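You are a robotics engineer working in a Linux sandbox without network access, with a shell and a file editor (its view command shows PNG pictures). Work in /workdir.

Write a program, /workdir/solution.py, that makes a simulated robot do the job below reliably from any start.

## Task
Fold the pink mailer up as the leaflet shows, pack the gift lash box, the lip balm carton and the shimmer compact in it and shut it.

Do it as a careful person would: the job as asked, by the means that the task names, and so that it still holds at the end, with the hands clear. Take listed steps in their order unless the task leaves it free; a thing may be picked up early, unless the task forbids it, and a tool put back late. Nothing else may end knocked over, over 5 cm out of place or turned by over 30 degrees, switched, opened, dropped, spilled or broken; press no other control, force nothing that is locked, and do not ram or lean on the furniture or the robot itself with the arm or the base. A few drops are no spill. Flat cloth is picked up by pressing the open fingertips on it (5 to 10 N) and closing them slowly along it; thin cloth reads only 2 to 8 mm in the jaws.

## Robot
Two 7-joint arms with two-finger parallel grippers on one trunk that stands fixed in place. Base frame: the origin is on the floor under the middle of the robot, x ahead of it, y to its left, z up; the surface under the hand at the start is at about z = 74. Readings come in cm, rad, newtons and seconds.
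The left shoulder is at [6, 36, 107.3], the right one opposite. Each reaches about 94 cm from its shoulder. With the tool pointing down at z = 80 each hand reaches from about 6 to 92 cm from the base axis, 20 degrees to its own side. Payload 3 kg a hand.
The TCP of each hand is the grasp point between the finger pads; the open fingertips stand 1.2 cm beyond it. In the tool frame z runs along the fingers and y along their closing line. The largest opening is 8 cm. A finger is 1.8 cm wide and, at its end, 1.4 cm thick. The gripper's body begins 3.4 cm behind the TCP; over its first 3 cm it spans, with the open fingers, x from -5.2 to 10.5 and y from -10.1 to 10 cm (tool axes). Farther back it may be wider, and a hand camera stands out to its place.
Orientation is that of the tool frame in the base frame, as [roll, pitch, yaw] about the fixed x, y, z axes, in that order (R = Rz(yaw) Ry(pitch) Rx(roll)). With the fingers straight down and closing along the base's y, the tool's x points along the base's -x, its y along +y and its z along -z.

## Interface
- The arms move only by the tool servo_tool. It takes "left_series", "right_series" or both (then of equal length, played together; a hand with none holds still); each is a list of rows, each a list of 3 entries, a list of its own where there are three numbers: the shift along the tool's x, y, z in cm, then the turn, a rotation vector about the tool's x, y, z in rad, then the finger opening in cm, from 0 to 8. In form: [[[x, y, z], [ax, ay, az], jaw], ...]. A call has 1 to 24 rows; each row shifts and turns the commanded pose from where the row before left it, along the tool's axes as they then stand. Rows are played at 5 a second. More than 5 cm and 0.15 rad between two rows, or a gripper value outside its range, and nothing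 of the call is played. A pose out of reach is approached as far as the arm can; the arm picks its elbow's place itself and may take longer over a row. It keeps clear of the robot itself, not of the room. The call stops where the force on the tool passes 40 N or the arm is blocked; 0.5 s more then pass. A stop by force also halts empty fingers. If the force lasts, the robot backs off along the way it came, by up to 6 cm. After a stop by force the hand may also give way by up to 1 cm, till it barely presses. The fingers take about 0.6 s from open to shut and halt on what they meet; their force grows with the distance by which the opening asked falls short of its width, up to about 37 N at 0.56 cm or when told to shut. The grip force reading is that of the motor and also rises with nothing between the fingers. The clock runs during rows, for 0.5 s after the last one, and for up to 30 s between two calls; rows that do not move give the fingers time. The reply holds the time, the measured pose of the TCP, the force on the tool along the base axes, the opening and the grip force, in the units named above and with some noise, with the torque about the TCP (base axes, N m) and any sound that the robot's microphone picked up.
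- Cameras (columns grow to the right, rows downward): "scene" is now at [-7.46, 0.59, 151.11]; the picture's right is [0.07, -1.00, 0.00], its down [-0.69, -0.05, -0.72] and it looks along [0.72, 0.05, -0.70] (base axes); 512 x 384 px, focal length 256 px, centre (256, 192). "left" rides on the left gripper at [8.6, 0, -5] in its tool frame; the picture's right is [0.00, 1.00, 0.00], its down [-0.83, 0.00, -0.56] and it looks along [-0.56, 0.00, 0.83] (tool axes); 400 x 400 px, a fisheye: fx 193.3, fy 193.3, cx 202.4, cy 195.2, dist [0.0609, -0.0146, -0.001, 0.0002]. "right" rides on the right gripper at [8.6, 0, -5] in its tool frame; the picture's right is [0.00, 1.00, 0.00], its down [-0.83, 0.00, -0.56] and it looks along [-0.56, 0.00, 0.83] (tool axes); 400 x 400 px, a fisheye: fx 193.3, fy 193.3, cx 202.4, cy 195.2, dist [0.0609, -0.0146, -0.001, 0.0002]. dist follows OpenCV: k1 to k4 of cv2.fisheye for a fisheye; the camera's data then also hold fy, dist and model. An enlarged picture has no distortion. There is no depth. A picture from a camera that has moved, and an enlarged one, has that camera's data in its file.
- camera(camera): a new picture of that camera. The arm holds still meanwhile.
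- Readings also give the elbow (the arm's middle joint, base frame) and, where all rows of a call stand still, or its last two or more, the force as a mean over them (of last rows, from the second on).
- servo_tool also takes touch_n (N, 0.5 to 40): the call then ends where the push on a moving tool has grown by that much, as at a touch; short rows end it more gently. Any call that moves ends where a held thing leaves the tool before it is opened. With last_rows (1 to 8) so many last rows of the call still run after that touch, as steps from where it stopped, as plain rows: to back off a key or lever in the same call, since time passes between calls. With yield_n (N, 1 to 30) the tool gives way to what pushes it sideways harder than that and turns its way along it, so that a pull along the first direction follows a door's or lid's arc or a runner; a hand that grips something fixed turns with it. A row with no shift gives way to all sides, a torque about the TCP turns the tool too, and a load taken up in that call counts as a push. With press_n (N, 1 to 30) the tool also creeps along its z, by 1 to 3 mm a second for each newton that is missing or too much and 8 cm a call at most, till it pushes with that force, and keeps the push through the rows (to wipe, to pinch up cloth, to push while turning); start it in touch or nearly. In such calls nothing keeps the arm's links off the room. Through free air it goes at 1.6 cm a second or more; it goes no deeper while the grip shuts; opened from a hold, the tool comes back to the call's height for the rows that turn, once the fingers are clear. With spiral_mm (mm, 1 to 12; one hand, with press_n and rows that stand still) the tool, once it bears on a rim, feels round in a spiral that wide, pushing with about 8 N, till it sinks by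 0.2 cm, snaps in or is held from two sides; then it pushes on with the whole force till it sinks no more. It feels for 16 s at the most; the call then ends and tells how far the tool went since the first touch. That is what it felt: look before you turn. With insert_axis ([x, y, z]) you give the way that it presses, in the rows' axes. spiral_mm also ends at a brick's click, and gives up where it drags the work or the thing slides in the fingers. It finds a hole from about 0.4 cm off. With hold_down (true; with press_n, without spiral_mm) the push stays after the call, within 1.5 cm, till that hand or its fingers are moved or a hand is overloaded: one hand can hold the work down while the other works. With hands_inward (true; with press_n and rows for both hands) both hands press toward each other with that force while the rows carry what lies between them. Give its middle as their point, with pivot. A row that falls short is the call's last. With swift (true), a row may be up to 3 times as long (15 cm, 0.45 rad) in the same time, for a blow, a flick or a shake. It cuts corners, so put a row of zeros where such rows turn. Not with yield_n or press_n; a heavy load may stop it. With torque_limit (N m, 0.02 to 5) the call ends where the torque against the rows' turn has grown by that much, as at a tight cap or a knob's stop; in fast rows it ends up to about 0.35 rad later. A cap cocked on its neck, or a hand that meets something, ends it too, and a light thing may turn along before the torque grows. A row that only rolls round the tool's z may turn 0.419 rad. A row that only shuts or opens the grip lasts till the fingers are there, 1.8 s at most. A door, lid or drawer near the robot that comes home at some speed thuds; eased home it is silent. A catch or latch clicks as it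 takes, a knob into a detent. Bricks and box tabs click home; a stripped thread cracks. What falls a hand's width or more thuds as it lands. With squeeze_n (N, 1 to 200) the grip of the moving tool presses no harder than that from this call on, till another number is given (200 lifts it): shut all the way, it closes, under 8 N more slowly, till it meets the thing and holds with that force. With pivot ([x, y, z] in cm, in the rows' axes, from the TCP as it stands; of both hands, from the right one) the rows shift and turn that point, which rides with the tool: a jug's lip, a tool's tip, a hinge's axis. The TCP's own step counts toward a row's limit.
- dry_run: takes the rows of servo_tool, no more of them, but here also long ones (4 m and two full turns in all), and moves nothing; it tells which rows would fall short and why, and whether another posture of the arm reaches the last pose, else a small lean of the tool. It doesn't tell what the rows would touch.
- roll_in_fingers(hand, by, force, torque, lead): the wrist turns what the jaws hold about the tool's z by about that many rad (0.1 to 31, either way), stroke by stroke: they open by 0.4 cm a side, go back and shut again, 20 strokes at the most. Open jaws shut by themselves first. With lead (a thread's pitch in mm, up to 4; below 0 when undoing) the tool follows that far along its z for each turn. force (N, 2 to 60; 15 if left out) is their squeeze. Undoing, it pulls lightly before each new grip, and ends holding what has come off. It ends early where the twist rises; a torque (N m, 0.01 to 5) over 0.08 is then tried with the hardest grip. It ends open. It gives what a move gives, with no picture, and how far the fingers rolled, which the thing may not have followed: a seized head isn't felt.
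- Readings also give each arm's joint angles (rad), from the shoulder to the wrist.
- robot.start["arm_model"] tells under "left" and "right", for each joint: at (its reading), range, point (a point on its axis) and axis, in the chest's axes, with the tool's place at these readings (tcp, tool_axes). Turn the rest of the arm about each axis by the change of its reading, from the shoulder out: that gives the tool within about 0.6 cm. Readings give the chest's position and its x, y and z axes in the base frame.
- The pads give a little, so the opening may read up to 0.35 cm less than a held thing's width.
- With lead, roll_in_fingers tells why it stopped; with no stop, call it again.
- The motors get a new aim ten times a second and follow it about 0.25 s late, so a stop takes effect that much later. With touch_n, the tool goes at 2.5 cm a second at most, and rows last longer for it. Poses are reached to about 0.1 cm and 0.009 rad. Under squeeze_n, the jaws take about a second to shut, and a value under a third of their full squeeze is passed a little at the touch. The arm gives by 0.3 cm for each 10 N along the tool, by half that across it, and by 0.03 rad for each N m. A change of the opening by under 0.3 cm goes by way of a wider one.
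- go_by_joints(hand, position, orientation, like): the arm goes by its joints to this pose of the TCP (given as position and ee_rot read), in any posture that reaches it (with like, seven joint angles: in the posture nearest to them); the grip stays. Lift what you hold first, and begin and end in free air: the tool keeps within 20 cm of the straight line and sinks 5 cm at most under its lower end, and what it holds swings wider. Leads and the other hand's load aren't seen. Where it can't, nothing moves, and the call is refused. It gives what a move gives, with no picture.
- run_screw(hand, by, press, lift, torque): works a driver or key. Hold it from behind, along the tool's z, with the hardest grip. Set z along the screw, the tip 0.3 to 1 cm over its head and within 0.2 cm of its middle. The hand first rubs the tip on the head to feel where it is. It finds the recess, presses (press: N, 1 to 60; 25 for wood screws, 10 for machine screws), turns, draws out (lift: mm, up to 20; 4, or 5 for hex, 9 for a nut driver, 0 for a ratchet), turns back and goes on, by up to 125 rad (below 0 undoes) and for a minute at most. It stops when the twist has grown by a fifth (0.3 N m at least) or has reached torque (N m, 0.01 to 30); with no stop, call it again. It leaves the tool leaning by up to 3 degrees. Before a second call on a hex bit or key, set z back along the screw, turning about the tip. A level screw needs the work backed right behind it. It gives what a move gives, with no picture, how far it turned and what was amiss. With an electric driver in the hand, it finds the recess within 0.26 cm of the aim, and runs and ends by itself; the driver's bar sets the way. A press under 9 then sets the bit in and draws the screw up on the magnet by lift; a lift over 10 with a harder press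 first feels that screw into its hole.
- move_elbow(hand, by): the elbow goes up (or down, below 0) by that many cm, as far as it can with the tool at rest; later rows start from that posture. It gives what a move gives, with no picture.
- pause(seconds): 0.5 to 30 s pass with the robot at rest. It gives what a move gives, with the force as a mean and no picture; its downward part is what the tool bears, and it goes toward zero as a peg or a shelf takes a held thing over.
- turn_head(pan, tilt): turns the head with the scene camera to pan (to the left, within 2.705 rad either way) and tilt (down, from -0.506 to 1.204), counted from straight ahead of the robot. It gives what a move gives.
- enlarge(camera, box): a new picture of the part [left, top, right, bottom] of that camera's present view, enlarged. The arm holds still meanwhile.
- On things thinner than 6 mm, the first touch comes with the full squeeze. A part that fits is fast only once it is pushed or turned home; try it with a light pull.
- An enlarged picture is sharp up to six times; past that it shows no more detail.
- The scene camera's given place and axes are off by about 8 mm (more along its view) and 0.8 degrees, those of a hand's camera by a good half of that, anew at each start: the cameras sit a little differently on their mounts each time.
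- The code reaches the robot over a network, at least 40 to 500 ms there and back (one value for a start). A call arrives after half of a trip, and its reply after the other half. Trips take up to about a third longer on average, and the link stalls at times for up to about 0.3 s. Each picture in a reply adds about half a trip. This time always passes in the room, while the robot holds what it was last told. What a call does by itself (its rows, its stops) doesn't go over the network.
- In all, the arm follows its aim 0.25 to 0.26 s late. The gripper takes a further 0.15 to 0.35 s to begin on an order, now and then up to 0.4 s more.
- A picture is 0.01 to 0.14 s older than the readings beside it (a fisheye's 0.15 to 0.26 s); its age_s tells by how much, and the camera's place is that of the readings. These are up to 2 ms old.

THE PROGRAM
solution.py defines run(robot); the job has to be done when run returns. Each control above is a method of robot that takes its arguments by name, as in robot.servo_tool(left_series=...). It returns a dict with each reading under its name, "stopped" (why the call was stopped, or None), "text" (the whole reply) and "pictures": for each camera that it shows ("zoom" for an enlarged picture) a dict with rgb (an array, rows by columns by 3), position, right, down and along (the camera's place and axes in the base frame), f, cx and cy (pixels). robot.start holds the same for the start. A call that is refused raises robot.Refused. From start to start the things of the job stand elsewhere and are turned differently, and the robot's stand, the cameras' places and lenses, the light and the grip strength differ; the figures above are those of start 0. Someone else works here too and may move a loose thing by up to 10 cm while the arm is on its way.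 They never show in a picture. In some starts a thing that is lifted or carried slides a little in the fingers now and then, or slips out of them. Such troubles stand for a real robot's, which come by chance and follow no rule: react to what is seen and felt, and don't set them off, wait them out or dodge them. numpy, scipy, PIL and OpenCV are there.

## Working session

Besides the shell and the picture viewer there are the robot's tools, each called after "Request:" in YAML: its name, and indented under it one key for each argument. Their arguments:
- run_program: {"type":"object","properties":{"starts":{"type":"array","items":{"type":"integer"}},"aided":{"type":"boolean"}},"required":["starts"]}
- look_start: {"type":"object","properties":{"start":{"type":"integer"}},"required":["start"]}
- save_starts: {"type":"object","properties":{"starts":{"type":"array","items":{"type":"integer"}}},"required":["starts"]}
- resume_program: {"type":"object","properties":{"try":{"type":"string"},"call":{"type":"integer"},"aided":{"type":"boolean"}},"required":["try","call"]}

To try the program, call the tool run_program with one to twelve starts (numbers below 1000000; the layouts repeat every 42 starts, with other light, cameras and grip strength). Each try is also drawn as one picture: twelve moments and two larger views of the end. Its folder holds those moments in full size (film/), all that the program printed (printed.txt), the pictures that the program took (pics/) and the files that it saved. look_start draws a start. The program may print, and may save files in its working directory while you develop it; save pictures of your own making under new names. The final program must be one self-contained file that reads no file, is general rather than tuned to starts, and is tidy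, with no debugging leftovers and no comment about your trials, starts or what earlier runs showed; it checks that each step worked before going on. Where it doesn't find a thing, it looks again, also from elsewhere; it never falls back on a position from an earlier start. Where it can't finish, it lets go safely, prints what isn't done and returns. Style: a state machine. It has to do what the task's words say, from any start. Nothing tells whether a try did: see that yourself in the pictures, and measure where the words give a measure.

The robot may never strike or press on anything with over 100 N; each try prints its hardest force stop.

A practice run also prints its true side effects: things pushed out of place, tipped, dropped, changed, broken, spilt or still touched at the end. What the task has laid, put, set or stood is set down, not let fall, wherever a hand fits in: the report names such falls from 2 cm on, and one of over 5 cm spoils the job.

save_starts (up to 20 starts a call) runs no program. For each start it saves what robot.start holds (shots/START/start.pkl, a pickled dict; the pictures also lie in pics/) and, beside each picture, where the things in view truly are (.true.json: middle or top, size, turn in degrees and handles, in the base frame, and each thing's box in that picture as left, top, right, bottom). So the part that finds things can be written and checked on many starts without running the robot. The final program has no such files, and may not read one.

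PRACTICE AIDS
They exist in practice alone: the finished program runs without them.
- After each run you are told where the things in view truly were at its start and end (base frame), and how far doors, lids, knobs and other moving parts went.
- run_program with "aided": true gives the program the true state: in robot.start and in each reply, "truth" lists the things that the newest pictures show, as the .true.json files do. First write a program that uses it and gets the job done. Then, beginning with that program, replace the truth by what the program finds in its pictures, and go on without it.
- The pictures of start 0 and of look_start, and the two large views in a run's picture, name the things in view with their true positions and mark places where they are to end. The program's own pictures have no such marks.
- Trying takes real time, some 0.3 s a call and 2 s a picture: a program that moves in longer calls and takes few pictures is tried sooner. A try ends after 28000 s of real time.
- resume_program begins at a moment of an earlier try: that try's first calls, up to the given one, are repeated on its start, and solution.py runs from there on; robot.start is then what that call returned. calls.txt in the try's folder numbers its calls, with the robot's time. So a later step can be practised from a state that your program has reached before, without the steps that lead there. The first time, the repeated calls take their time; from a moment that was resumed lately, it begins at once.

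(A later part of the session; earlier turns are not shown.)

```bash
cd /workdir; cat src/g_job.py
```

```text
# ---------------------------------------------------------------- the job

ELBOW_SWING = {1: 0, -1: 50}


def angles(name, low, high, step=5):
    return [{name: float(angle)} for angle in range(low, high + 1, step)]


def side_parts(side):
    return [f'{HAND[side]} {part}' for part in ('outer', 'ridge', 'inner')]


def side_shapes(side):
    """How a side may stand: latched, flat or anywhere on its way."""
    shapes = [(90, 88, 92), (0, 0, 0)] + [(outer, top / 2, top / 2)
                                         for outer in range(15, 76, 10) for top in range(10, 131, 20)]
    return [dict(zip(side_parts(side), shape)) for shape in shapes]


def ear_shapes(side):
    return [angles(f'{HAND[side]} front ear', -10, 110), angles(f'{HAND[side]} back ear', -50, 110)]


def lid_shapes():
    """How the lid may stand: with its tuck flap behind the front wall, or not."""
    return ([{'lid': lid, 'tuck': 90} for lid in range(92, 63, -4)]
            + [{'lid': lid, 'tuck': tuck} for lid in range(0, 89, 4) for tuck in (15, 40, 65)])


def front_hand(frame):
    """The hand that lifts the front wall: the one on whose side that wall lies."""
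    return -1 if -240 < wrap(frame.yaw + 90) - 90 < (-100 if frame.x > 48 else -115) else 1


def require(condition, complaint):
    if not condition:
        raise Trouble(complaint)


class Work:
    """What all steps share: the mailer as last seen, the hand that holds its front wall, and looking."""

    def __init__(self, robot):
        self.arms = Arms(robot)
        self.eyes = Eyes(self.arms)
        self.mailer = self.table = self.holder = self.grasp = None
        self.clicked, self.latched, self.unpacked, self.unsure = set(), set(), list(GIFTS), []

    @property
    def frame(self):
        return self.mailer.frame

    def fold(self, name):
        return self.mailer.folds[name]

    def expect(self, folds):
        self.mailer = self.mailer.but(folds)

    def look(self, *doubts, cameras=()):
        fixed = {'front'} if self.holder else set()
        fixed |= {f'{HAND[side]} {part}' for side in self.latched
                  for part in ('outer', 'ridge', 'inner', 'front ear', 'back ear')}
        bent = {name for name in PANELS if self.fold(name)} | {name for choices in doubts for name in choices[0]}
        views = self.eyes.round_mailer(self.mailer)
        seen = follow_mailer(self.mailer, views, doubts, sorted(bent - fixed), cameras)
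        require(agreement(seen, views) > 0.33, 'the mailer is not seen where it should be')
        self.mailer = seen

    def withdraw(self, side, swing=0):
        """Takes a hand that is clear of the mailer to its lookout."""
        pose = lookout(self.frame, side)
        self.arms.go(side, pose, pose, step=4.5)
        self.arms.set_elbow(side, swing)

    def step_aside(self, side, swing=0):
        self.arms.go(side, aside(side), step=4.5)
        self.arms.set_elbow(side, swing)

    def take_front(self, side, x, angle=HELD):
        """Has this hand pinch the front wall and stand it at this angle; the other hand lets go of it."""
        if self.holder == side and abs(self.frame.to_local(self.grasp.position)[0] - x) > 1.5:
            self.let_go()
        if self.holder != side:
            start, jaw = (HELD, 4) if self.holder or self.latched else (68, 6)
            pose = round_front(self.frame, side, x, start, jaw)
            self.withdraw(side, ELBOW_SWING[side])
            self.arms.go(side, pose.shifted(self.frame.along(6 * side, -1, 9)), pose.backed(4.5))
            self.arms.go(side, pose, step=1)
            self.arms.grip(side, 0, squeeze_n=200)
            require(0.1 < self.arms.width(side) < 0.7, 'the front wall is not in the fingers')
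            if self.holder:
                self.let_go(HELD)
            self.holder, self.grasp = side, pose.opened(0)
            self.expect({'front': start})
        self.stand_front(angle)

    def stand_front(self, angle):
        crease, axis = self.frame.point(0, -6.4, CARD / 2), self.frame.along(1, 0, 0)
        change = self.fold('front') - angle
        path = [self.grasp.turned(crease, axis, part) for part in np.linspace(0, change, int(abs(change) / 5) + 2)]
        if change or self.arms.aims[self.holder].position[2] < self.grasp.position[2] - 0.1:
            self.arms.go(self.holder, *path)
        self.grasp = path[-1]
        self.expect({'front': angle})

    def let_go(self, angle=None):
        """The holding hand eases the front wall to where it rests, opens and goes to its lookout."""
        if self.holder:
            self.stand_front(angle or (HELD if self.latched or self.holder < 0 else 62))
            side, self.holder = self.holder, None
            self.arms.grip(side, 3 if self.fold('front') == HELD else 6)
            clear = self.arms.aims[side].backed(5)
            self.arms.go(side, clear, clear.shifted(self.frame.along(5 * side, -4, 3)))
            self.withdraw(side)

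    def press_front(self, push):
        self.arms.go(self.holder, self.grasp.raised(-push / 24), step=0.3)
        self.arms.bear(self.holder, push)

    def carry(self, goal):
        side, start = self.holder, self.frame
        self.step_aside(-side)
        route = plan_route(self.mailer, side, self.grasp, goal, self.table)
        self.arms.go(side, self.grasp.raised(0.4), *[self.grasp.carried(start, frame).raised(0.4) for frame in route],
                     self.grasp.carried(start, goal))
        self.grasp, self.mailer = self.grasp.carried(start, goal), self.mailer.but(frame=goal)
        require(self.arms.width(side) > 0.1, 'the mailer slipped from the fingers')
        self.withdraw(-side)

    def present(self, side, x, work, wish):
        """Brings the mailer to where the work has room, and leaves this hand holding the front wall upright."""
        if self.unpacked:
            self.table.find_gifts(self.eyes.over_gifts(), self.unpacked)
        to_pick = self.table.gifts.values() if len(self.latched) == 2 else ()
        goal = choose_place(self.mailer.but({'front': HELD}), work, wish, self.table, to_pick)
        if goal is not self.frame:
            if round_front(self.frame, side, x, HELD).stretch(side) < STRETCH:
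                self.take_front(side, x)
            else:
                self.take_front(-side, -6 * side)
            self.carry(goal)
            self.look()
        self.take_front(side, x)

    def free_hands(self):
        """Lets go of everything and draws both hands back the way their fingers point."""
        for side in sorted(HAND, key=lambda side: side == self.holder):
            if self.arms.width(side) > 3 and self.arms.read(side, 'finger_force') > 10:
                self.arms.feel(side, self.arms.aims[side].raised(TABLE - self.arms.pose(side).tip()[2]), 0.3)
            if self.arms.pose(side).tip()[2] < TABLE + 27:
                clear = self.arms.aims[side].opened(min(8, max(3, self.arms.width(side) + 1)))
                back = clear.backed(9 if clear.axes[2, 2] > -0.5 else 6)
                with contextlib.suppress(Trouble):
                    self.arms.go(side, clear, clear.backed(0.6), step=0.2)
                    self.arms.go(side, back, back.raised(max(0, TABLE + 16 - back.tip()[2])))
            self.step_aside(side)
        self.holder = None


class Job(Work):
    """The steps. Each one does what is still missing of its part, checks the result and raises Trouble if it is bad."""

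    def __init__(self, robot):
        super().__init__(robot)
        self.head_poses = itertools.cycle(((0.1, 0.85), (0.25, 0.8), (-0.05, 0.9)))

    def survey(self):
        arms, eyes = self.arms, self.eyes
        arms.move({side: [aside(side)] for side in HAND}, step=4.5)
        for side in HAND:
            arms.set_elbow(side)
        eyes.mounts.update({camera: np.zeros(6) for camera in MOUNT_DOUBT})
        eyes.turn_head(*next(self.head_poses))
        blank = search_mailer(eyes.over_table())
        middle, views = blank.frame.point(0, 6, 0), []
        for side, x, y, heading in ((-1, -10, 13, -25), (-1, -10, -13, -25), (-1, -2, 14, -110), (1, -14, -16, 50)):
            station = Pose(vec(np.clip(middle[0] + x, 36, 64), middle[1] + y, 100), turn(UP, heading) @ FINGERS_DOWN, 8)
            arms.move({side: [station] * 2, -side: [aside(-side)] * 2}, step=4.5)
            views.append(eyes.view(HAND[side]))
        arms.go(1, aside(1), step=4.5)
        views.append(eyes.zoom(middle, 36))
        blank = eyes.calibrate(blank, views[:-1], views[-1])
        require(min(agreement(blank, [view]) for view in views) > 0.5, 'the flat mailer is not seen clearly')
        self.table = Table(eyes.over_table(), self.eyes.over_gifts(), blank)
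        self.mailer = blank

    def fold_front(self):
        arms, self.unsure = self.arms, [angles('front', 0, 90)]
        if self.fold('front') > 40:
            return
        side = front_hand(self.frame)
        self.step_aside(side)
        self.step_aside(-side, 30)
        for _ in range(3):
            frame = self.frame
            wish = 4.4 * side if abs(wrap(frame.yaw + 90)) < 55 else 0
            x = choose_x(frame, lambda x: front_wall_work(frame, side, x), wish, self.table)
            arms.go(-side, *[on_floor(frame, -side, -0.4 * x).backed(distance) for distance in (12, 4)])
            arms.go(side, at_edge(frame, x, 1, 9, 12).shifted(vec(-2, -8 * side, 0)), at_edge(frame, x, 1, 8, 6))
            self.look()
            if self.frame.gap(frame) < 1.5:
                break
            self.withdraw(side)
        arms.rest_on(-side, on_floor(self.frame, -side, -0.4 * x), 21)
        arms.bear(-side, 23, self.frame.along(0, -4.5, 0), -0.05 * x)
        self.lift_front(side, x)
        self.withdraw(side)
        arms.lift_off(-side)
        arms.go(-side, arms.aims[-side].backed(10))
        self.withdraw(-side)
        self.look(angles('front', 0, 70))
        require(self.fold('front') > 40, 'the front wall did not come up')

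    def lift_front(self, side, x):
        """One finger's side lifts the edge a little by friction, the other gets under it and swings the wall up."""
        arms, frame = self.arms, self.frame
        if self.fold('front') < 6:
            out, edge = 6.3 - 0.4, None
            arms.go(side, at_edge(frame, x, 1, 7.3, 1.2, swing=5))
            arms.go(side, at_edge(frame, x, 1, 7.2, 0.3, swing=5), at_edge(frame, x, 1, 6.8, 0.22, swing=5), step=0.12)
            low = 0.13 - 0.8 * (arms.pose(side).tip(-0.87, -2.4)[2] - arms.aims[side].tip(-0.87, -2.4)[2])
            arms.go(side, at_edge(frame, x, 1, 6.7, low, swing=5))
            while edge is None:
                arms.go(side, at_edge(frame, x, 1, out, low, swing=5), step=0.12)
                push = arms.force(side) @ frame.along(0, -1, 0)
                if push > 7:
                    edge = -6.4 - frame.to_local(arms.pose(side).tip(-0.87, -2.4))[1]
                else:
                    out -= np.clip((9 - push) / 20, 0.1, 0.4)
                    require(out > 4.9, 'the edge of the front wall is not felt')
            arms.go(side, *[at_edge(frame, x, 1, out, low + 4.8 * sin(roll), roll, 5) for roll in range(1, 7)],
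                    *[at_edge(frame, x, 1, out, low + 0.5, 6, swing) for swing in (3.3, 1.7, 0)],
                    *[at_edge(frame, x, -1, out, low, 6, swing) for swing in (-1.7, -3.3, -5)])
            give, lifts = 0.85 * (edge - out), [(low + 1.74 * sin(pry), pry) for pry in range(2, 17, 2)]
        else:
            edge, give, lifts = 6.3, 0.45, [(max(0.15, 6.3 * sin(self.fold('front')) - 0.8), 16)]
            arms.go(side, at_edge(frame, x, -1, 7.5, lifts[0][0], 6, -5, 16))
        lifts += [(up, 16) for up in np.arange(lifts[-1][0] + 0.17, 4.85, 0.26)]
        arms.go(side, *[at_edge(frame, x, -1, edge - 6.3 + np.sqrt(6.3 ** 2 - (up + 0.4) ** 2) - 0.5 * sin(pry)
                                - ramp(up, (1.5, 4), (give, 0.15)), up, 6, -5, pry) for up, pry in lifts], step=0.4)

        def sweep(angle):
            slant = ramp(angle, (60, 90), (1, 0))
            return at_edge(frame, x, -1, edge - 6.16 + 4.85 * cos(angle) / sin(angle), 4.85, *(slant * vec(6, -5, 16)))

        arms.go(side, *map(sweep, range(60, 101, 4)))
        arms.wait(2)
        arms.go(side, sweep(80), sweep(65), at_edge(frame, x, -1, 7, 4.85), step=1)
        arms.go(side, at_edge(frame, x, -1, 9, 10).shifted(vec(-2, -8 * side, 0)))

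    def square_up(self):
        """Drags the blank by its front wall to where both hands can work on it."""
        if self.fold('back') > 20:
            return
        frame = self.frame
        side = 1 if round_front(frame, 1, 6, 68).stretch(1) < STRETCH + 1 or frame.yaw > -60 else -1
        self.table.find_gifts(self.eyes.over_gifts(), self.unpacked)
        goal = choose_place(self.mailer, back_wall_work(frame), (47, 24), self.table)
        if goal is not frame:
            x = choose_x(frame, lambda x: pinch_work(frame, side, x, 68), 3 * side, self.table)
            self.take_front(side, x, 68 if side > 0 else HELD)
            self.carry(goal)
            self.let_go()
            self.look(angles('front', 35, 70), cameras=('scene',))
            require(self.frame.gap(goal) < 4, 'the mailer did not arrive at its place')

    def fold_back(self):
        arms, self.unsure = self.arms, [angles('front', 30, 90), angles('back', 0, 110)]
        if self.fold('back') > 82:
            return
        if self.fold('back') < 25:
            self.square_up()
            self.start_back()
        else:
            start = behind_wing(self.frame, max(30, self.fold('back') + 0.5 * self.fold('lid') - 15), 14.3)
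            arms.go(-1, start.shifted(self.frame.along(-9, 0, 0)), start)
        frame = self.frame
        arms.go(1, on_right_flap(frame).raised(10))
        arms.rest_on(1, on_right_flap(frame), 18)
        start = np.degrees(np.arctan2(*(frame.to_local(arms.aims[-1].tip()) - (0, 6.4, 0))[:0:-1]))
        arms.go(-1, *[behind_wing(frame, angle, ramp(angle, (50, 120), (14.3, 13.4)))
                      for angle in np.linspace(start + 10, 151, 23)])
        arms.lift_off(1)
        round_about = [Pose.by_tip(frame.point(21, 4, 12), leaning(frame, 10), 8),
                       Pose.by_tip(frame.point(19, 10, 12), leaning(frame, 90), 8),
                       on_back(frame, 118).shifted(frame.along(0, 2, 3))]
        arms.go(1, arms.aims[1].raised(3), *round_about)
        self.expect({'back': 138, 'lid': 10, 'left wing': 8})
        self.look(angles('back', 0, 150))
        require(self.fold('back') > 132, 'the back wall did not come over')
        frame = self.frame
        arms.go(1, *[on_back(frame, angle) for angle in [*range(120, 137, 4), *np.linspace(138, 158, 19)]])
        arms.wait(6)
        arms.go(1, *[on_back(frame, angle) for angle in range(158, 117, -5)], *round_about[::-1])
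        arms.go(-1, *[behind_wing(frame, angle, 13.4) for angle in range(150, 74, -5)],
                behind_wing(frame, 75, 13.4).shifted(frame.along(-10, 0, 4)))
< truncated lines 299-359 >
...ngle in range(137, 71, -13)]
            arms.go(side, *path, path[-1].shifted(out + 2 * UP), beside)
        self.withdraw(side)
        require(self.look_at_ears(side) > 75, f'the {hand} ears do not stay in')

    def is_rolled_in(self, side):
        outer, ridge, inner = map(self.fold, side_parts(side))
        return outer > 80 and (ridge + inner > 155 or side in self.clicked)

    def fold_side(self, side):
        if not self.is_rolled_in(side):
            self.close_side(side)
            self.look(side_shapes(side))
            require(self.is_rolled_in(side), f'the {HAND[side]} side did not latch')
        self.latched.add(side)
        self.expect(side_shapes(side)[0] | {f'{HAND[side]} {end} ear': 90 for end in ('front', 'back')})

    def close_side(self, side):
        work = side_work(self.frame, side) + (ear_work(self.frame, side) if side > 0 else lid_work(self.frame))
        self.present(-side, -6 * side, work, (52, 22) if side > 0 else (52, 15))
        outer = self.fold(f'{HAND[side]} outer')
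        if outer < 20 and self.look_at_ears(side) < 73:
            self.fold_ears(side)
        self.unsure = [angles('front', 40, 90), side_shapes(side)]
        if outer < 38:
            self.raise_flap(side)
            self.roll_in(side, 24, 36)
        else:
            self.press_front(16)
            self.roll_in(side, 86, 45)
        self.latch(side)
        self.stand_front(HELD)
        self.withdraw(side)

    def raise_flap(self, side):
        """The holding hand lifts the mailer, the other one gets under the side's flap and breaks its creases."""
        arms, frame = self.arms, self.frame
        arms.move({side: [under_flap(frame, side, 26.5, 8), under_flap(frame, side, 26.5, 1.6)],
                   -side: [self.grasp, self.grasp.raised(6)]})
        arms.go(side, under_flap(frame, side, 21.8, 1.6), step=1.2)
        arms.go(-side, self.grasp.raised(0.5), self.grasp, step=0.8)
        require(arms.width(-side) > 0.1, 'the mailer slipped from the fingers')
        self.press_front(16)
        folds = [(outer, 8) for outer in np.linspace(14, 90, 13)] + [(90, top) for top in np.linspace(20, 62, 5)]
        path = [on_flap(frame, side, *fold) for fold in folds + [(85, 40), (65, 30), (40, 25)]]
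        arms.go(side, *path, path[-1].shifted(frame.along(3 * side, 0, 2)))

    def roll_in(self, side, top, lean):
        """Stands the outer wall upright with the ridge folded this far, and turns the inner wall over the ears."""
        frame = self.frame
        path = [astride(frame, side, 40, 24, 3.2, 36).shifted(frame.along(3 * side, 0, 0))]
        path += [astride(frame, side, 40 + 50 * part, top, 3.2, lean - 6 * part) for part in np.linspace(0, 1, 7)]
        path += [astride(frame, side, 90, angle, 3.2, 28) for angle in np.linspace(min(top + 11, 86), 86, 8)]
        path += [astride(frame, side, 90, angle, 3.2, 26, gap) for angle, gap in ((88, 0.9), (90, 0.5), (92, 0.25))]
        self.arms.go(side, *path, *[astride(frame, side, 90, angle, 3.2, 26, 0) for angle in (94, 96, 98)],
                     *[astride(frame, side, 90, angle, ramp(angle, (100, 145), (3.2, 4.4)),
                               ramp(angle, (100, 145), (25, 4)), 0.05) for angle in np.linspace(103, 145, 11)])

    def latch(self, side):
        """Squeezes a side's two walls together and presses the ridge with the palm till the tabs click home."""
        arms, frame, clicks = self.arms, self.frame.moved(0.05 * side, 0), self.arms.clicks
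        arms.go(side, *[round_ridge(frame, side, width, 2.55) for width in (3.2, 2.8, 2.4, 2.0, 1.6, 1.25)],
                *[round_ridge(self.frame, side, 0.5, 2.55)] * 8)
        require(arms.width(side) < 2.9, 'the inner wall does not come down')
        frame = self.frame
        for _ in range(2):
            push = arms.force(side) @ frame.along(1, 0, 0)
            if abs(push) > 3:
                frame = frame.moved(np.clip(push / 22, -0.4, 0.4), 0)
                arms.go(side, round_ridge(frame, side, 0.5, 2.55))
        outward = turn(UP, bearing(side, frame.point(10 * side, 0, 0)))[:, 0]

        def at(z, jaw, inward=0.0):
            return round_ridge(frame, side, 0.9, z, jaw).shifted(
                frame.along(-side * inward, 0, 0) - 0.25 * max(0, 2.2 - z) * outward)

        def press(force, jaw, rows, inward=0.0, squeeze=200):
            arms.go(side, *[at(2.15 - force / stiffness, jaw, inward + 0.012 * row) for row in range(rows)],
                    step=0.25, squeeze_n=squeeze)
            return arms.clicks > clicks

        arms.go(side, *[at(z, 1.1) for z in (2.5, 2.45, 2.4, 2.3, 1.3)], step=0.3)
        stiffness = np.clip(arms.force(side)[2] / max(0.5, arms.pose(side).tip()[2] - TABLE - 1.3), 16, 32)
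        for squeeze in (13, 15, 11, 17):
            if press(26, 1.1, 9):
                break
            arms.go(side, at(2.4, 1.1), step=0.5)
            arms.go(side, *[at(2.4, 0)] * 8, squeeze_n=7)
            if press(31, 0, 11, squeeze=squeeze) or press(31, 1.1, 8, 0.13):
                break
            arms.go(side, at(2.45, 1.1), step=0.5)
            arms.go(side, *[at(2.45, 0.5)] * 6, *[at(z, 1.1) for z in (2.44, 2.4, 2.3)])
        if press(27, 1.4, 6, 0.1):
            self.clicked.add(side)
        arms.go(side, at(2.4, 1.4), at(2.8, 3), at(10, 3), step=1.2)

    def pack(self, gift):
        self.unsure = []
        self.let_go()
        self.arms.go(-1, lookout(self.frame, -1), step=4.5)
        self.step_aside(1)
        self.look()
        if not gift.lies_in(self.frame, self.eyes.zoom(self.frame.origin, 20)):
            self.seek(gift)
            if self.crowds(gift) > 0.8:
                self.present(1, 5, lid_work(self.frame), (52, 15))
                self.let_go()
                self.step_aside(1)
            self.pick_up(gift)
            self.put_in(gift)
        self.unpacked.remove(gift)
        self.table.gifts.pop(gift, None)

    def seek(self, gift):
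        """Looks for a gift with the head's camera, and failing that with the right hand's."""
        if any(self.table.find_gifts(view(), [gift]) for view in (self.eyes.over_gifts, self.eyes.over_table)):
            return
        for x, y in ((45, -30), (64, -30), (64, -8), (45, -8)):
            station = Pose(vec(x, y, 104), FINGERS_DOWN, 8)
            self.arms.go(1, station, station, step=4.5)
            if self.table.find_gifts(self.eyes.view('right'), [gift]):
                return
        raise Trouble(f'the {gift.name} is not seen')

    def crowds(self, gift):
        return crowding(self.mailer.standing(), self.frame, [self.table.gifts[gift]])

    def hover_over(self, gift):
        """Brings the right hand close over a gift and sees exactly where it and its neighbours lie."""
        for height in (6, 6, 14, 6, 6):
            require(self.crowds(gift) < 2.5, f'the {gift.name} lies too close to the mailer')
            frame = self.table.gifts[gift]
            self.arms.go(1, *[round_gift(gift, frame, height)] * 2)
            view = self.eyes.view('right')
            seen = {other: other.find(view, frame.origin[:2], (16, 16)) for other in self.unpacked}
            self.table.gifts.update({other: place for other, place in seen.items() if place})
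            if seen[gift] and height < 10 and np.linalg.norm(seen[gift].origin - frame.origin) < 1.2:
                return seen[gift]
        raise Trouble(f'the {gift.name} is not seen from above')

    def pick_up(self, gift):
        """Grips a gift across its width; one that lies too close to another is first pushed clear of it."""
        arms = self.arms
        arms.go(1, round_gift(gift, self.table.gifts[gift], 14), step=4.5)
        frame, push = self.hover_over(gift), push_for_fingers(gift, self.table)
        if push:
            start = behind_gift(gift, frame, push)
            arms.grip(1, 0, squeeze_n=200)
            arms.go(1, start.raised(3))
            arms.go(1, start, step=0.5, touch_n=8)
            arms.go(1, *[start.shifted(frame.along(0, push + np.sign(push) * beyond, up))
                         for beyond, up in ((1, 0.7), (0, 0.8), (0, 3))], step=0.8)
            self.table.gifts[gift] = frame.moved(0, push)
            frame = self.hover_over(gift)
        arms.go(1, round_gift(gift, frame, 2.6))
        arms.go(1, round_gift(gift, frame, 0.6), step=0.4, touch_n=8)
        arms.feel(1, round_gift(gift, frame, -BOARD - 0.2))
        arms.go(1, arms.aims[1].raised(max(0.1, 0.45 - 4 * abs(arms.aims[1].axes[2, 1]))))
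        arms.grip(1, 0, squeeze_n=20)
        self.check_hold(gift)

    def check_hold(self, gift):
        require(gift.width - 1.2 < self.arms.width(1) < gift.width + 0.8, f'the {gift.name} is not in the fingers')

    def put_in(self, gift):
        """Carries the gift low and wide of the lid, then over the side wall and down as far as the hand fits."""
        arms, lifted = self.arms, self.arms.aims[1].raised(3)
        outward = self.frame.along(max(29 - self.frame.to_local(lifted.position)[0], 0), 0, 0)
        arms.go(1, lifted, lifted.shifted(outward), over_slot(self.frame, 29, 4))
        self.check_hold(gift)
        self.look()
        frame = self.frame
        arms.go(1, *[over_slot(frame, x, z) for x, z in ((29, 4), (24, 4), (22, 9), (gift.slot, 9), (gift.slot, 4.5))])
        self.check_hold(gift)
        arms.feel(1, over_slot(frame, gift.slot, 2.2), 0.3)
        arms.grip(1, arms.width(1) + 0.7)
        arms.go(1, over_slot(frame, gift.slot, 11).opened(arms.aims[1].jaw), over_slot(frame, 0, 12).opened(8))
        inside = gift.lies_in(frame, self.eyes.view('right'))
        arms.go(1, over_slot(frame, 29, 12).opened(8))
        require(inside, f'the {gift.name} is not in the mailer')

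    def lid_lean(self):
        return self.fold('back') + self.fold('lid') - 90

    def fold_tuck(self):
        arms, self.unsure = self.arms, [angles('tuck', 0, 70)]
        self.withdraw(1)
        self.look(*self.unsure)
        if self.fold('tuck') < 30:
            self.present(-1, -6, lid_work(self.frame), (52, 15))
            self.press_front(12)
            frame, lid, start = self.frame, self.lid_lean(), self.fold('tuck')
            arms.go(1, round_tuck(frame, lid, start, 5, 18), round_tuck(frame, lid, start, 5))
            arms.grip(1, 0, squeeze_n=200)
            if arms.width(1) > 0.1:
                arms.go(1, *[round_tuck(frame, lid, angle, 0) for angle in np.linspace(start, 92, 14)])
                arms.wait(1)
                arms.go(1, *[round_tuck(frame, lid, angle, 0) for angle in np.linspace(92, 48, 5)])
            arms.grip(1, 3)
            arms.go(1, round_tuck(frame, lid, 48, 3, 19))
            self.withdraw(1)
            self.look(*self.unsure)
            require(self.fold('tuck') > 30, 'the tuck flap is not folded')

    def fold_wing(self, side):
        arms, name = self.arms, f'{HAND[side]} wing'
        self.unsure = [angles(name, 0, 108, 4)]
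        if self.holder == side:
            self.withdraw(-side)
        self.present(-side, -6 if side > 0 else 5, lid_work(self.frame), (52, 15))
        self.press_front(12)
        for hold in (0.5, 4, 12):
            frame, lid = self.frame, self.lid_lean()
            path = [on_wing(frame, side, lid, angle) for angle in (-30, *range(-10, 81, 10))]
            arms.go(side, path[0].shifted(frame.along(7 * side, 0, 0)), *path,
                    *[round_wing(frame, side, lid, 9.95, 3.4, jaw) for jaw in (1, 2, 3, 4.4, 4.4, 4.4)])
            arms.go(side, round_wing(frame, side, lid, 6.2, 3.4, 4.4), step=0.6)
            closing, opening = ([round_wing(frame, side, lid, 6.2, *jaws) for jaws in stages] for stages in (
                ((3, 3.7), (2.5, 3), (2, 2.3), (1.4, 1.6), (0.8, 1)), ((1.5, 2), (2.4, 3.2), (3.4, 4.4), (3.4, 4.4))))
            arms.go(side, *closing[:-1], closing[-1].opened(0), squeeze_n=200)
            arms.wait(hold)
            arms.go(side, *opening, round_wing(frame, side, lid, 10.5, 3.4, 4.4), step=1.2)
            arms.go(side, round_wing(frame, side, lid, 19, 3.4, 4.4))
            self.withdraw(side)
            self.look(*self.unsure)
            if self.fold(name) > 90:
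                return
        require(self.fold(name) > 86, f'the {name} does not stay in')

    def lid_path(self):
        """From where the lid stands, the left hand's way that curls the tuck flap in and steers it behind the wall."""
        frame, start = self.frame, self.lid_lean()
        if start > 62:
            return [on_lid(frame, 60, 0, 6.5)]
        stages = [(-4, 30, 0), (-4, 50, 0), (-1, 65, 0), (3, 80, 0), (8, 95, 0), (14, 105, 0), (22, 110, 0.1),
                  (30, 112, 0.2), (38, 113, 0.3), (46, 113, 0.3), (53, 113, 0.3), (59, 113, 0.3), (64, 113, 0.3),
                  (68, 112, 0.3), (71, 110, 0.3)]
        if start > 8:  # a creased lid gives way to the finger, which has to keep ahead of it
            stages = [(max(lid, min(start + ramp(tuck, (30, 50), (5, 16)), ramp(tuck, (60, 85), (66, 61)))), tuck, gap)
                      for lid, tuck, gap in stages]
        return ([on_tuck(frame, lid, tuck, ramp(lid, (9, 64), (0, 35)), gap) for lid, tuck, gap in stages]
                + [on_lid(frame, 71 + 5 * part, 35 * (1 - part), 4 + 2.5 * part) for part in np.linspace(0.2, 1, 6)])

    def shut(self):
        arms = self.arms
        self.let_go()
        self.look()
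        frame, self.unsure = self.frame, [lid_shapes()]
        arms.go(1, on_ridge(frame, 5, 19))
        arms.rest_on(1, on_ridge(frame, 0), 17)
        path = self.lid_path()
        arms.go(-1, path[0].shifted(frame.along(-22, 0, 3)), path[0].raised(3), path[0])
        arms.go(-1, *path, step=1)
        arms.go(-1, on_lid(frame, 92, 0, 6.5), step=0.5)
        arms.go(-1, *[on_lid(frame, 92, 12, jaw) for jaw in (6.5, 6.1, 5.7, 5.35, 5, 4.65, 4.3)])
        arms.wait(10)
        arms.go(-1, on_lid(frame, 92, 12, 4.3).opened(6).raised(0.6), on_lid(frame, 92, 0, 6).raised(10), step=1)
        arms.lift_off(1)
        arms.go(1, on_ridge(frame, 5, 19))
        for side in HAND:
            self.withdraw(side)
        arms.wait(3)
        self.look(*self.unsure)
        require(self.lid_lean() > 83 and self.fold('tuck') > 75, 'the lid does not stay shut')

    def recover(self):
        """Lets go, and finds the mailer and the folds that were being made afresh."""
        self.free_hands()
        if self.table:
            view = self.eyes.over_table()
            self.mailer = max((follow_mailer(guess, [view], self.unsure, [])
                               for guess in (self.mailer, search_mailer(view, self.mailer.folds))),
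                              key=lambda guess: agreement(guess, [view]))
            if agreement(self.mailer, [view]) < 0.27:
                self.eyes.turn_head(*next(self.head_poses))
                raise Trouble('the mailer is not seen from the head')
            for side in HAND:
                self.withdraw(side)
            self.look(*self.unsure)
```

```bash
cd /workdir; sed -n 295,362p src/g_job.py; cat src/h_run.py
```

```text
        arms.wait(6)
        arms.go(1, *[on_back(frame, angle) for angle in range(158, 117, -5)], *round_about[::-1])
        arms.go(-1, *[behind_wing(frame, angle, 13.4) for angle in range(150, 74, -5)],
                behind_wing(frame, 75, 13.4).shifted(frame.along(-10, 0, 4)))
        for side in HAND:
            self.withdraw(side)
        self.expect({'back': 90, 'lid': 1, 'left back ear': -35, 'right back ear': -35})
        self.look(angles('back', 45, 110), *[angles(f'{hand} back ear', -60, 10) for hand in HAND.values()])
        require(self.fold('back') > 82, 'the back wall does not stay up')

    def start_back(self):
        """The right hand tips the blank up, the left one gets under the wing, and the back crease is broken."""
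        arms = self.arms
        self.take_front(1, 3, 58)
        frame, grasp = self.frame, self.grasp

        def tipped(angle):
            return Pose(grasp.turned(frame.point(0, 30.8, 0), frame.along(1, 0, 0), -angle).position, grasp.axes, 0)

        arms.go(-1, under_wing(frame, 19, 12, 45), under_wing(frame, 18, 1.2, 45))
        arms.go(1, *map(tipped, np.linspace(0, 22, 6)))
        arms.go(-1, under_wing(frame, 13.2, 1.2, 45), step=1.2)
        parts = np.linspace(0, 1, 13)[1:]
        arms.move({-1: [under_wing(frame, 13.2 - 1.7 * part, 1.2 + 4.6 * part, 45 + 41 * part) for part in parts],
                   1: [tipped(22 * (1 - part)) for part in parts]})
        require(arms.width(1) > 0.1, 'the mailer slipped from the fingers')
        arms.grip(1, 6)
        self.holder = None
        arms.go(1, arms.aims[1].backed(5), arms.aims[1].backed(5).raised(4), amid_floor(frame).raised(11))
        arms.rest_on(1, amid_floor(frame), 15)
        arms.go(-1, *[behind_wing(frame, angle) for angle in [*range(32, 86, 4), 70, 55, 42, 30]])
        arms.lift_off(1)
        arms.go(1, arms.aims[1].raised(9))

    def look_at_ears(self, side):
        """The smaller of the folds of this side's ears."""
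        self.look(*ear_shapes(side))
        return min(self.fold(f'{HAND[side]} {end} ear') for end in ('front', 'back'))

    def fold_ears(self, side):
        arms, hand, self.unsure = self.arms, HAND[side], [angles('front', 40, 90), *ear_shapes(side)]
        work = ear_work(self.frame, side) + (side_work(self.frame, side) if side > 0 else [])
        self.present(-side, -6 * side, work, (52, 22))
        self.withdraw(side, ELBOW_SWING[side])
        self.look_at_ears(side)
        frame, wall, out = self.frame, self.fold('back'), self.frame.along(4 * side, 0, 0)
        if self.fold(f'{hand} front ear') < 80:
            path = [on_front_ear(frame, side, angle)
                    for angle in np.linspace(np.clip(self.fold(f'{hand} front ear') - 25, -14, 50), 158, 17)]
            arms.go(side, path[0].shifted(out + 5 * UP), path[0].shifted(0.5 * out + UP), *path)
            arms.wait(2)
            arms.go(side, *[on_front_ear(frame, side, angle) for angle in range(144, 73, -14)],
                    on_front_ear(frame, side, 72).shifted(2 * out + 3 * UP))
        if self.fold(f'{hand} back ear') < 35:
            path = [behind_back_ear(frame, side, wall, angle) for angle in (-60, *range(-48, 73, 10))]
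            arms.go(side, *[pose.shifted(1.6 * out + 3 * UP) for pose in (path[5], path[0])], path[0].raised(2), *path)
            arms.wait(1)
            path = [behind_back_ear(frame, side, wall, angle) for angle in (55, 38)]
            arms.go(side, *path, path[-1].shifted(1.5 * out + 3 * UP))
        if self.fold(f'{hand} back ear') < 80:
            beside = Pose.by_tip(frame.point(23 * side, 0, 9), leaning(frame, -90), 8)
            path = [on_back_ear(frame, side, wall, angle) for angle in np.linspace(25, 150, 14)]
            arms.go(side, beside, path[0].shifted(out + 2 * UP), path[0].shifted(out), *path)
            arms.wait(4)
            path = [on_back_ear(frame, side, wall, angle) for angle in range(137, 71, -13)]
            arms.go(side, *path, path[-1].shifted(out + 2 * UP), beside)
        self.withdraw(side)
        require(self.look_at_ears(side) > 75, f'the {hand} ears do not stay in')


# ---------------------------------------------------------------- the state machine

TRIES = 4


class State(enum.Enum):
    SURVEY = 'find the mailer'
    FRONT_WALL = 'fold up the front wall'
    BACK_WALL = 'fold up the back wall'
    LEFT_EARS = 'fold in the left ears'
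    RIGHT_EARS = 'fold in the right ears'
    RIGHT_SIDE = 'roll in the right side'
    LEFT_SIDE = 'roll in the left side'
    LASH_BOX = 'pack the gift lash box'
    BALM = 'pack the lip balm carton'
    COMPACT = 'pack the shimmer compact'
    TUCK = 'fold the tuck flap'
    RIGHT_WING = 'fold the right wing'
    LEFT_WING = 'fold the left wing'
    LID = 'shut the lid'
    RECOVER = 'let go and look again'
    FINISH = 'take the hands away'
    END = 'end'


def run(robot):
    job = Job(robot)
    machine = {  # state: (its action, the action's arguments, the state that follows if it works)
        State.SURVEY: (job.survey, (), State.FRONT_WALL),
        State.FRONT_WALL: (job.fold_front, (), State.BACK_WALL),
        State.BACK_WALL: (job.fold_back, (), State.LEFT_EARS),
        State.LEFT_EARS: (job.fold_ears, (-1,), State.RIGHT_EARS),
        State.RIGHT_EARS: (job.fold_ears, (1,), State.RIGHT_SIDE),
        State.RIGHT_SIDE: (job.fold_side, (1,), State.LEFT_SIDE),
        State.LEFT_SIDE: (job.fold_side, (-1,), State.LASH_BOX),
        State.LASH_BOX: (job.pack, (GIFTS[0],), State.BALM),
        State.BALM: (job.pack, (GIFTS[1],), State.COMPACT),
        State.COMPACT: (job.pack, (GIFTS[2],), State.TUCK),
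        State.TUCK: (job.fold_tuck, (), State.RIGHT_WING),
        State.RIGHT_WING: (job.fold_wing, (1,), State.LEFT_WING),
        State.LEFT_WING: (job.fold_wing, (-1,), State.LID),
        State.LID: (job.shut, (), State.FINISH),
        State.RECOVER: (job.recover, (), None),
        State.FINISH: (job.free_hands, (), State.END),
    }
    to_do = [state for state in machine if state not in (State.RECOVER, State.FINISH)]
    state, failures = State.SURVEY, 0
    while state is not State.END:
        action, arguments, following = machine[state]
        try:
            action(*arguments)
        except (Trouble, robot.Refused) as trouble:
            print(f'Could not {state.value}: {trouble}.')
            failures += 1
            state = State.RECOVER if failures < TRIES and to_do else State.FINISH if failures < TRIES + 2 else State.END
        else:
            if state in to_do:
                to_do.remove(state)
                failures = 0
            state = following or to_do[0]
    print('Not done: ' + ', '.join(state.value for state in to_do) + '.' if to_do else 'The mailer is packed and shut.')
```

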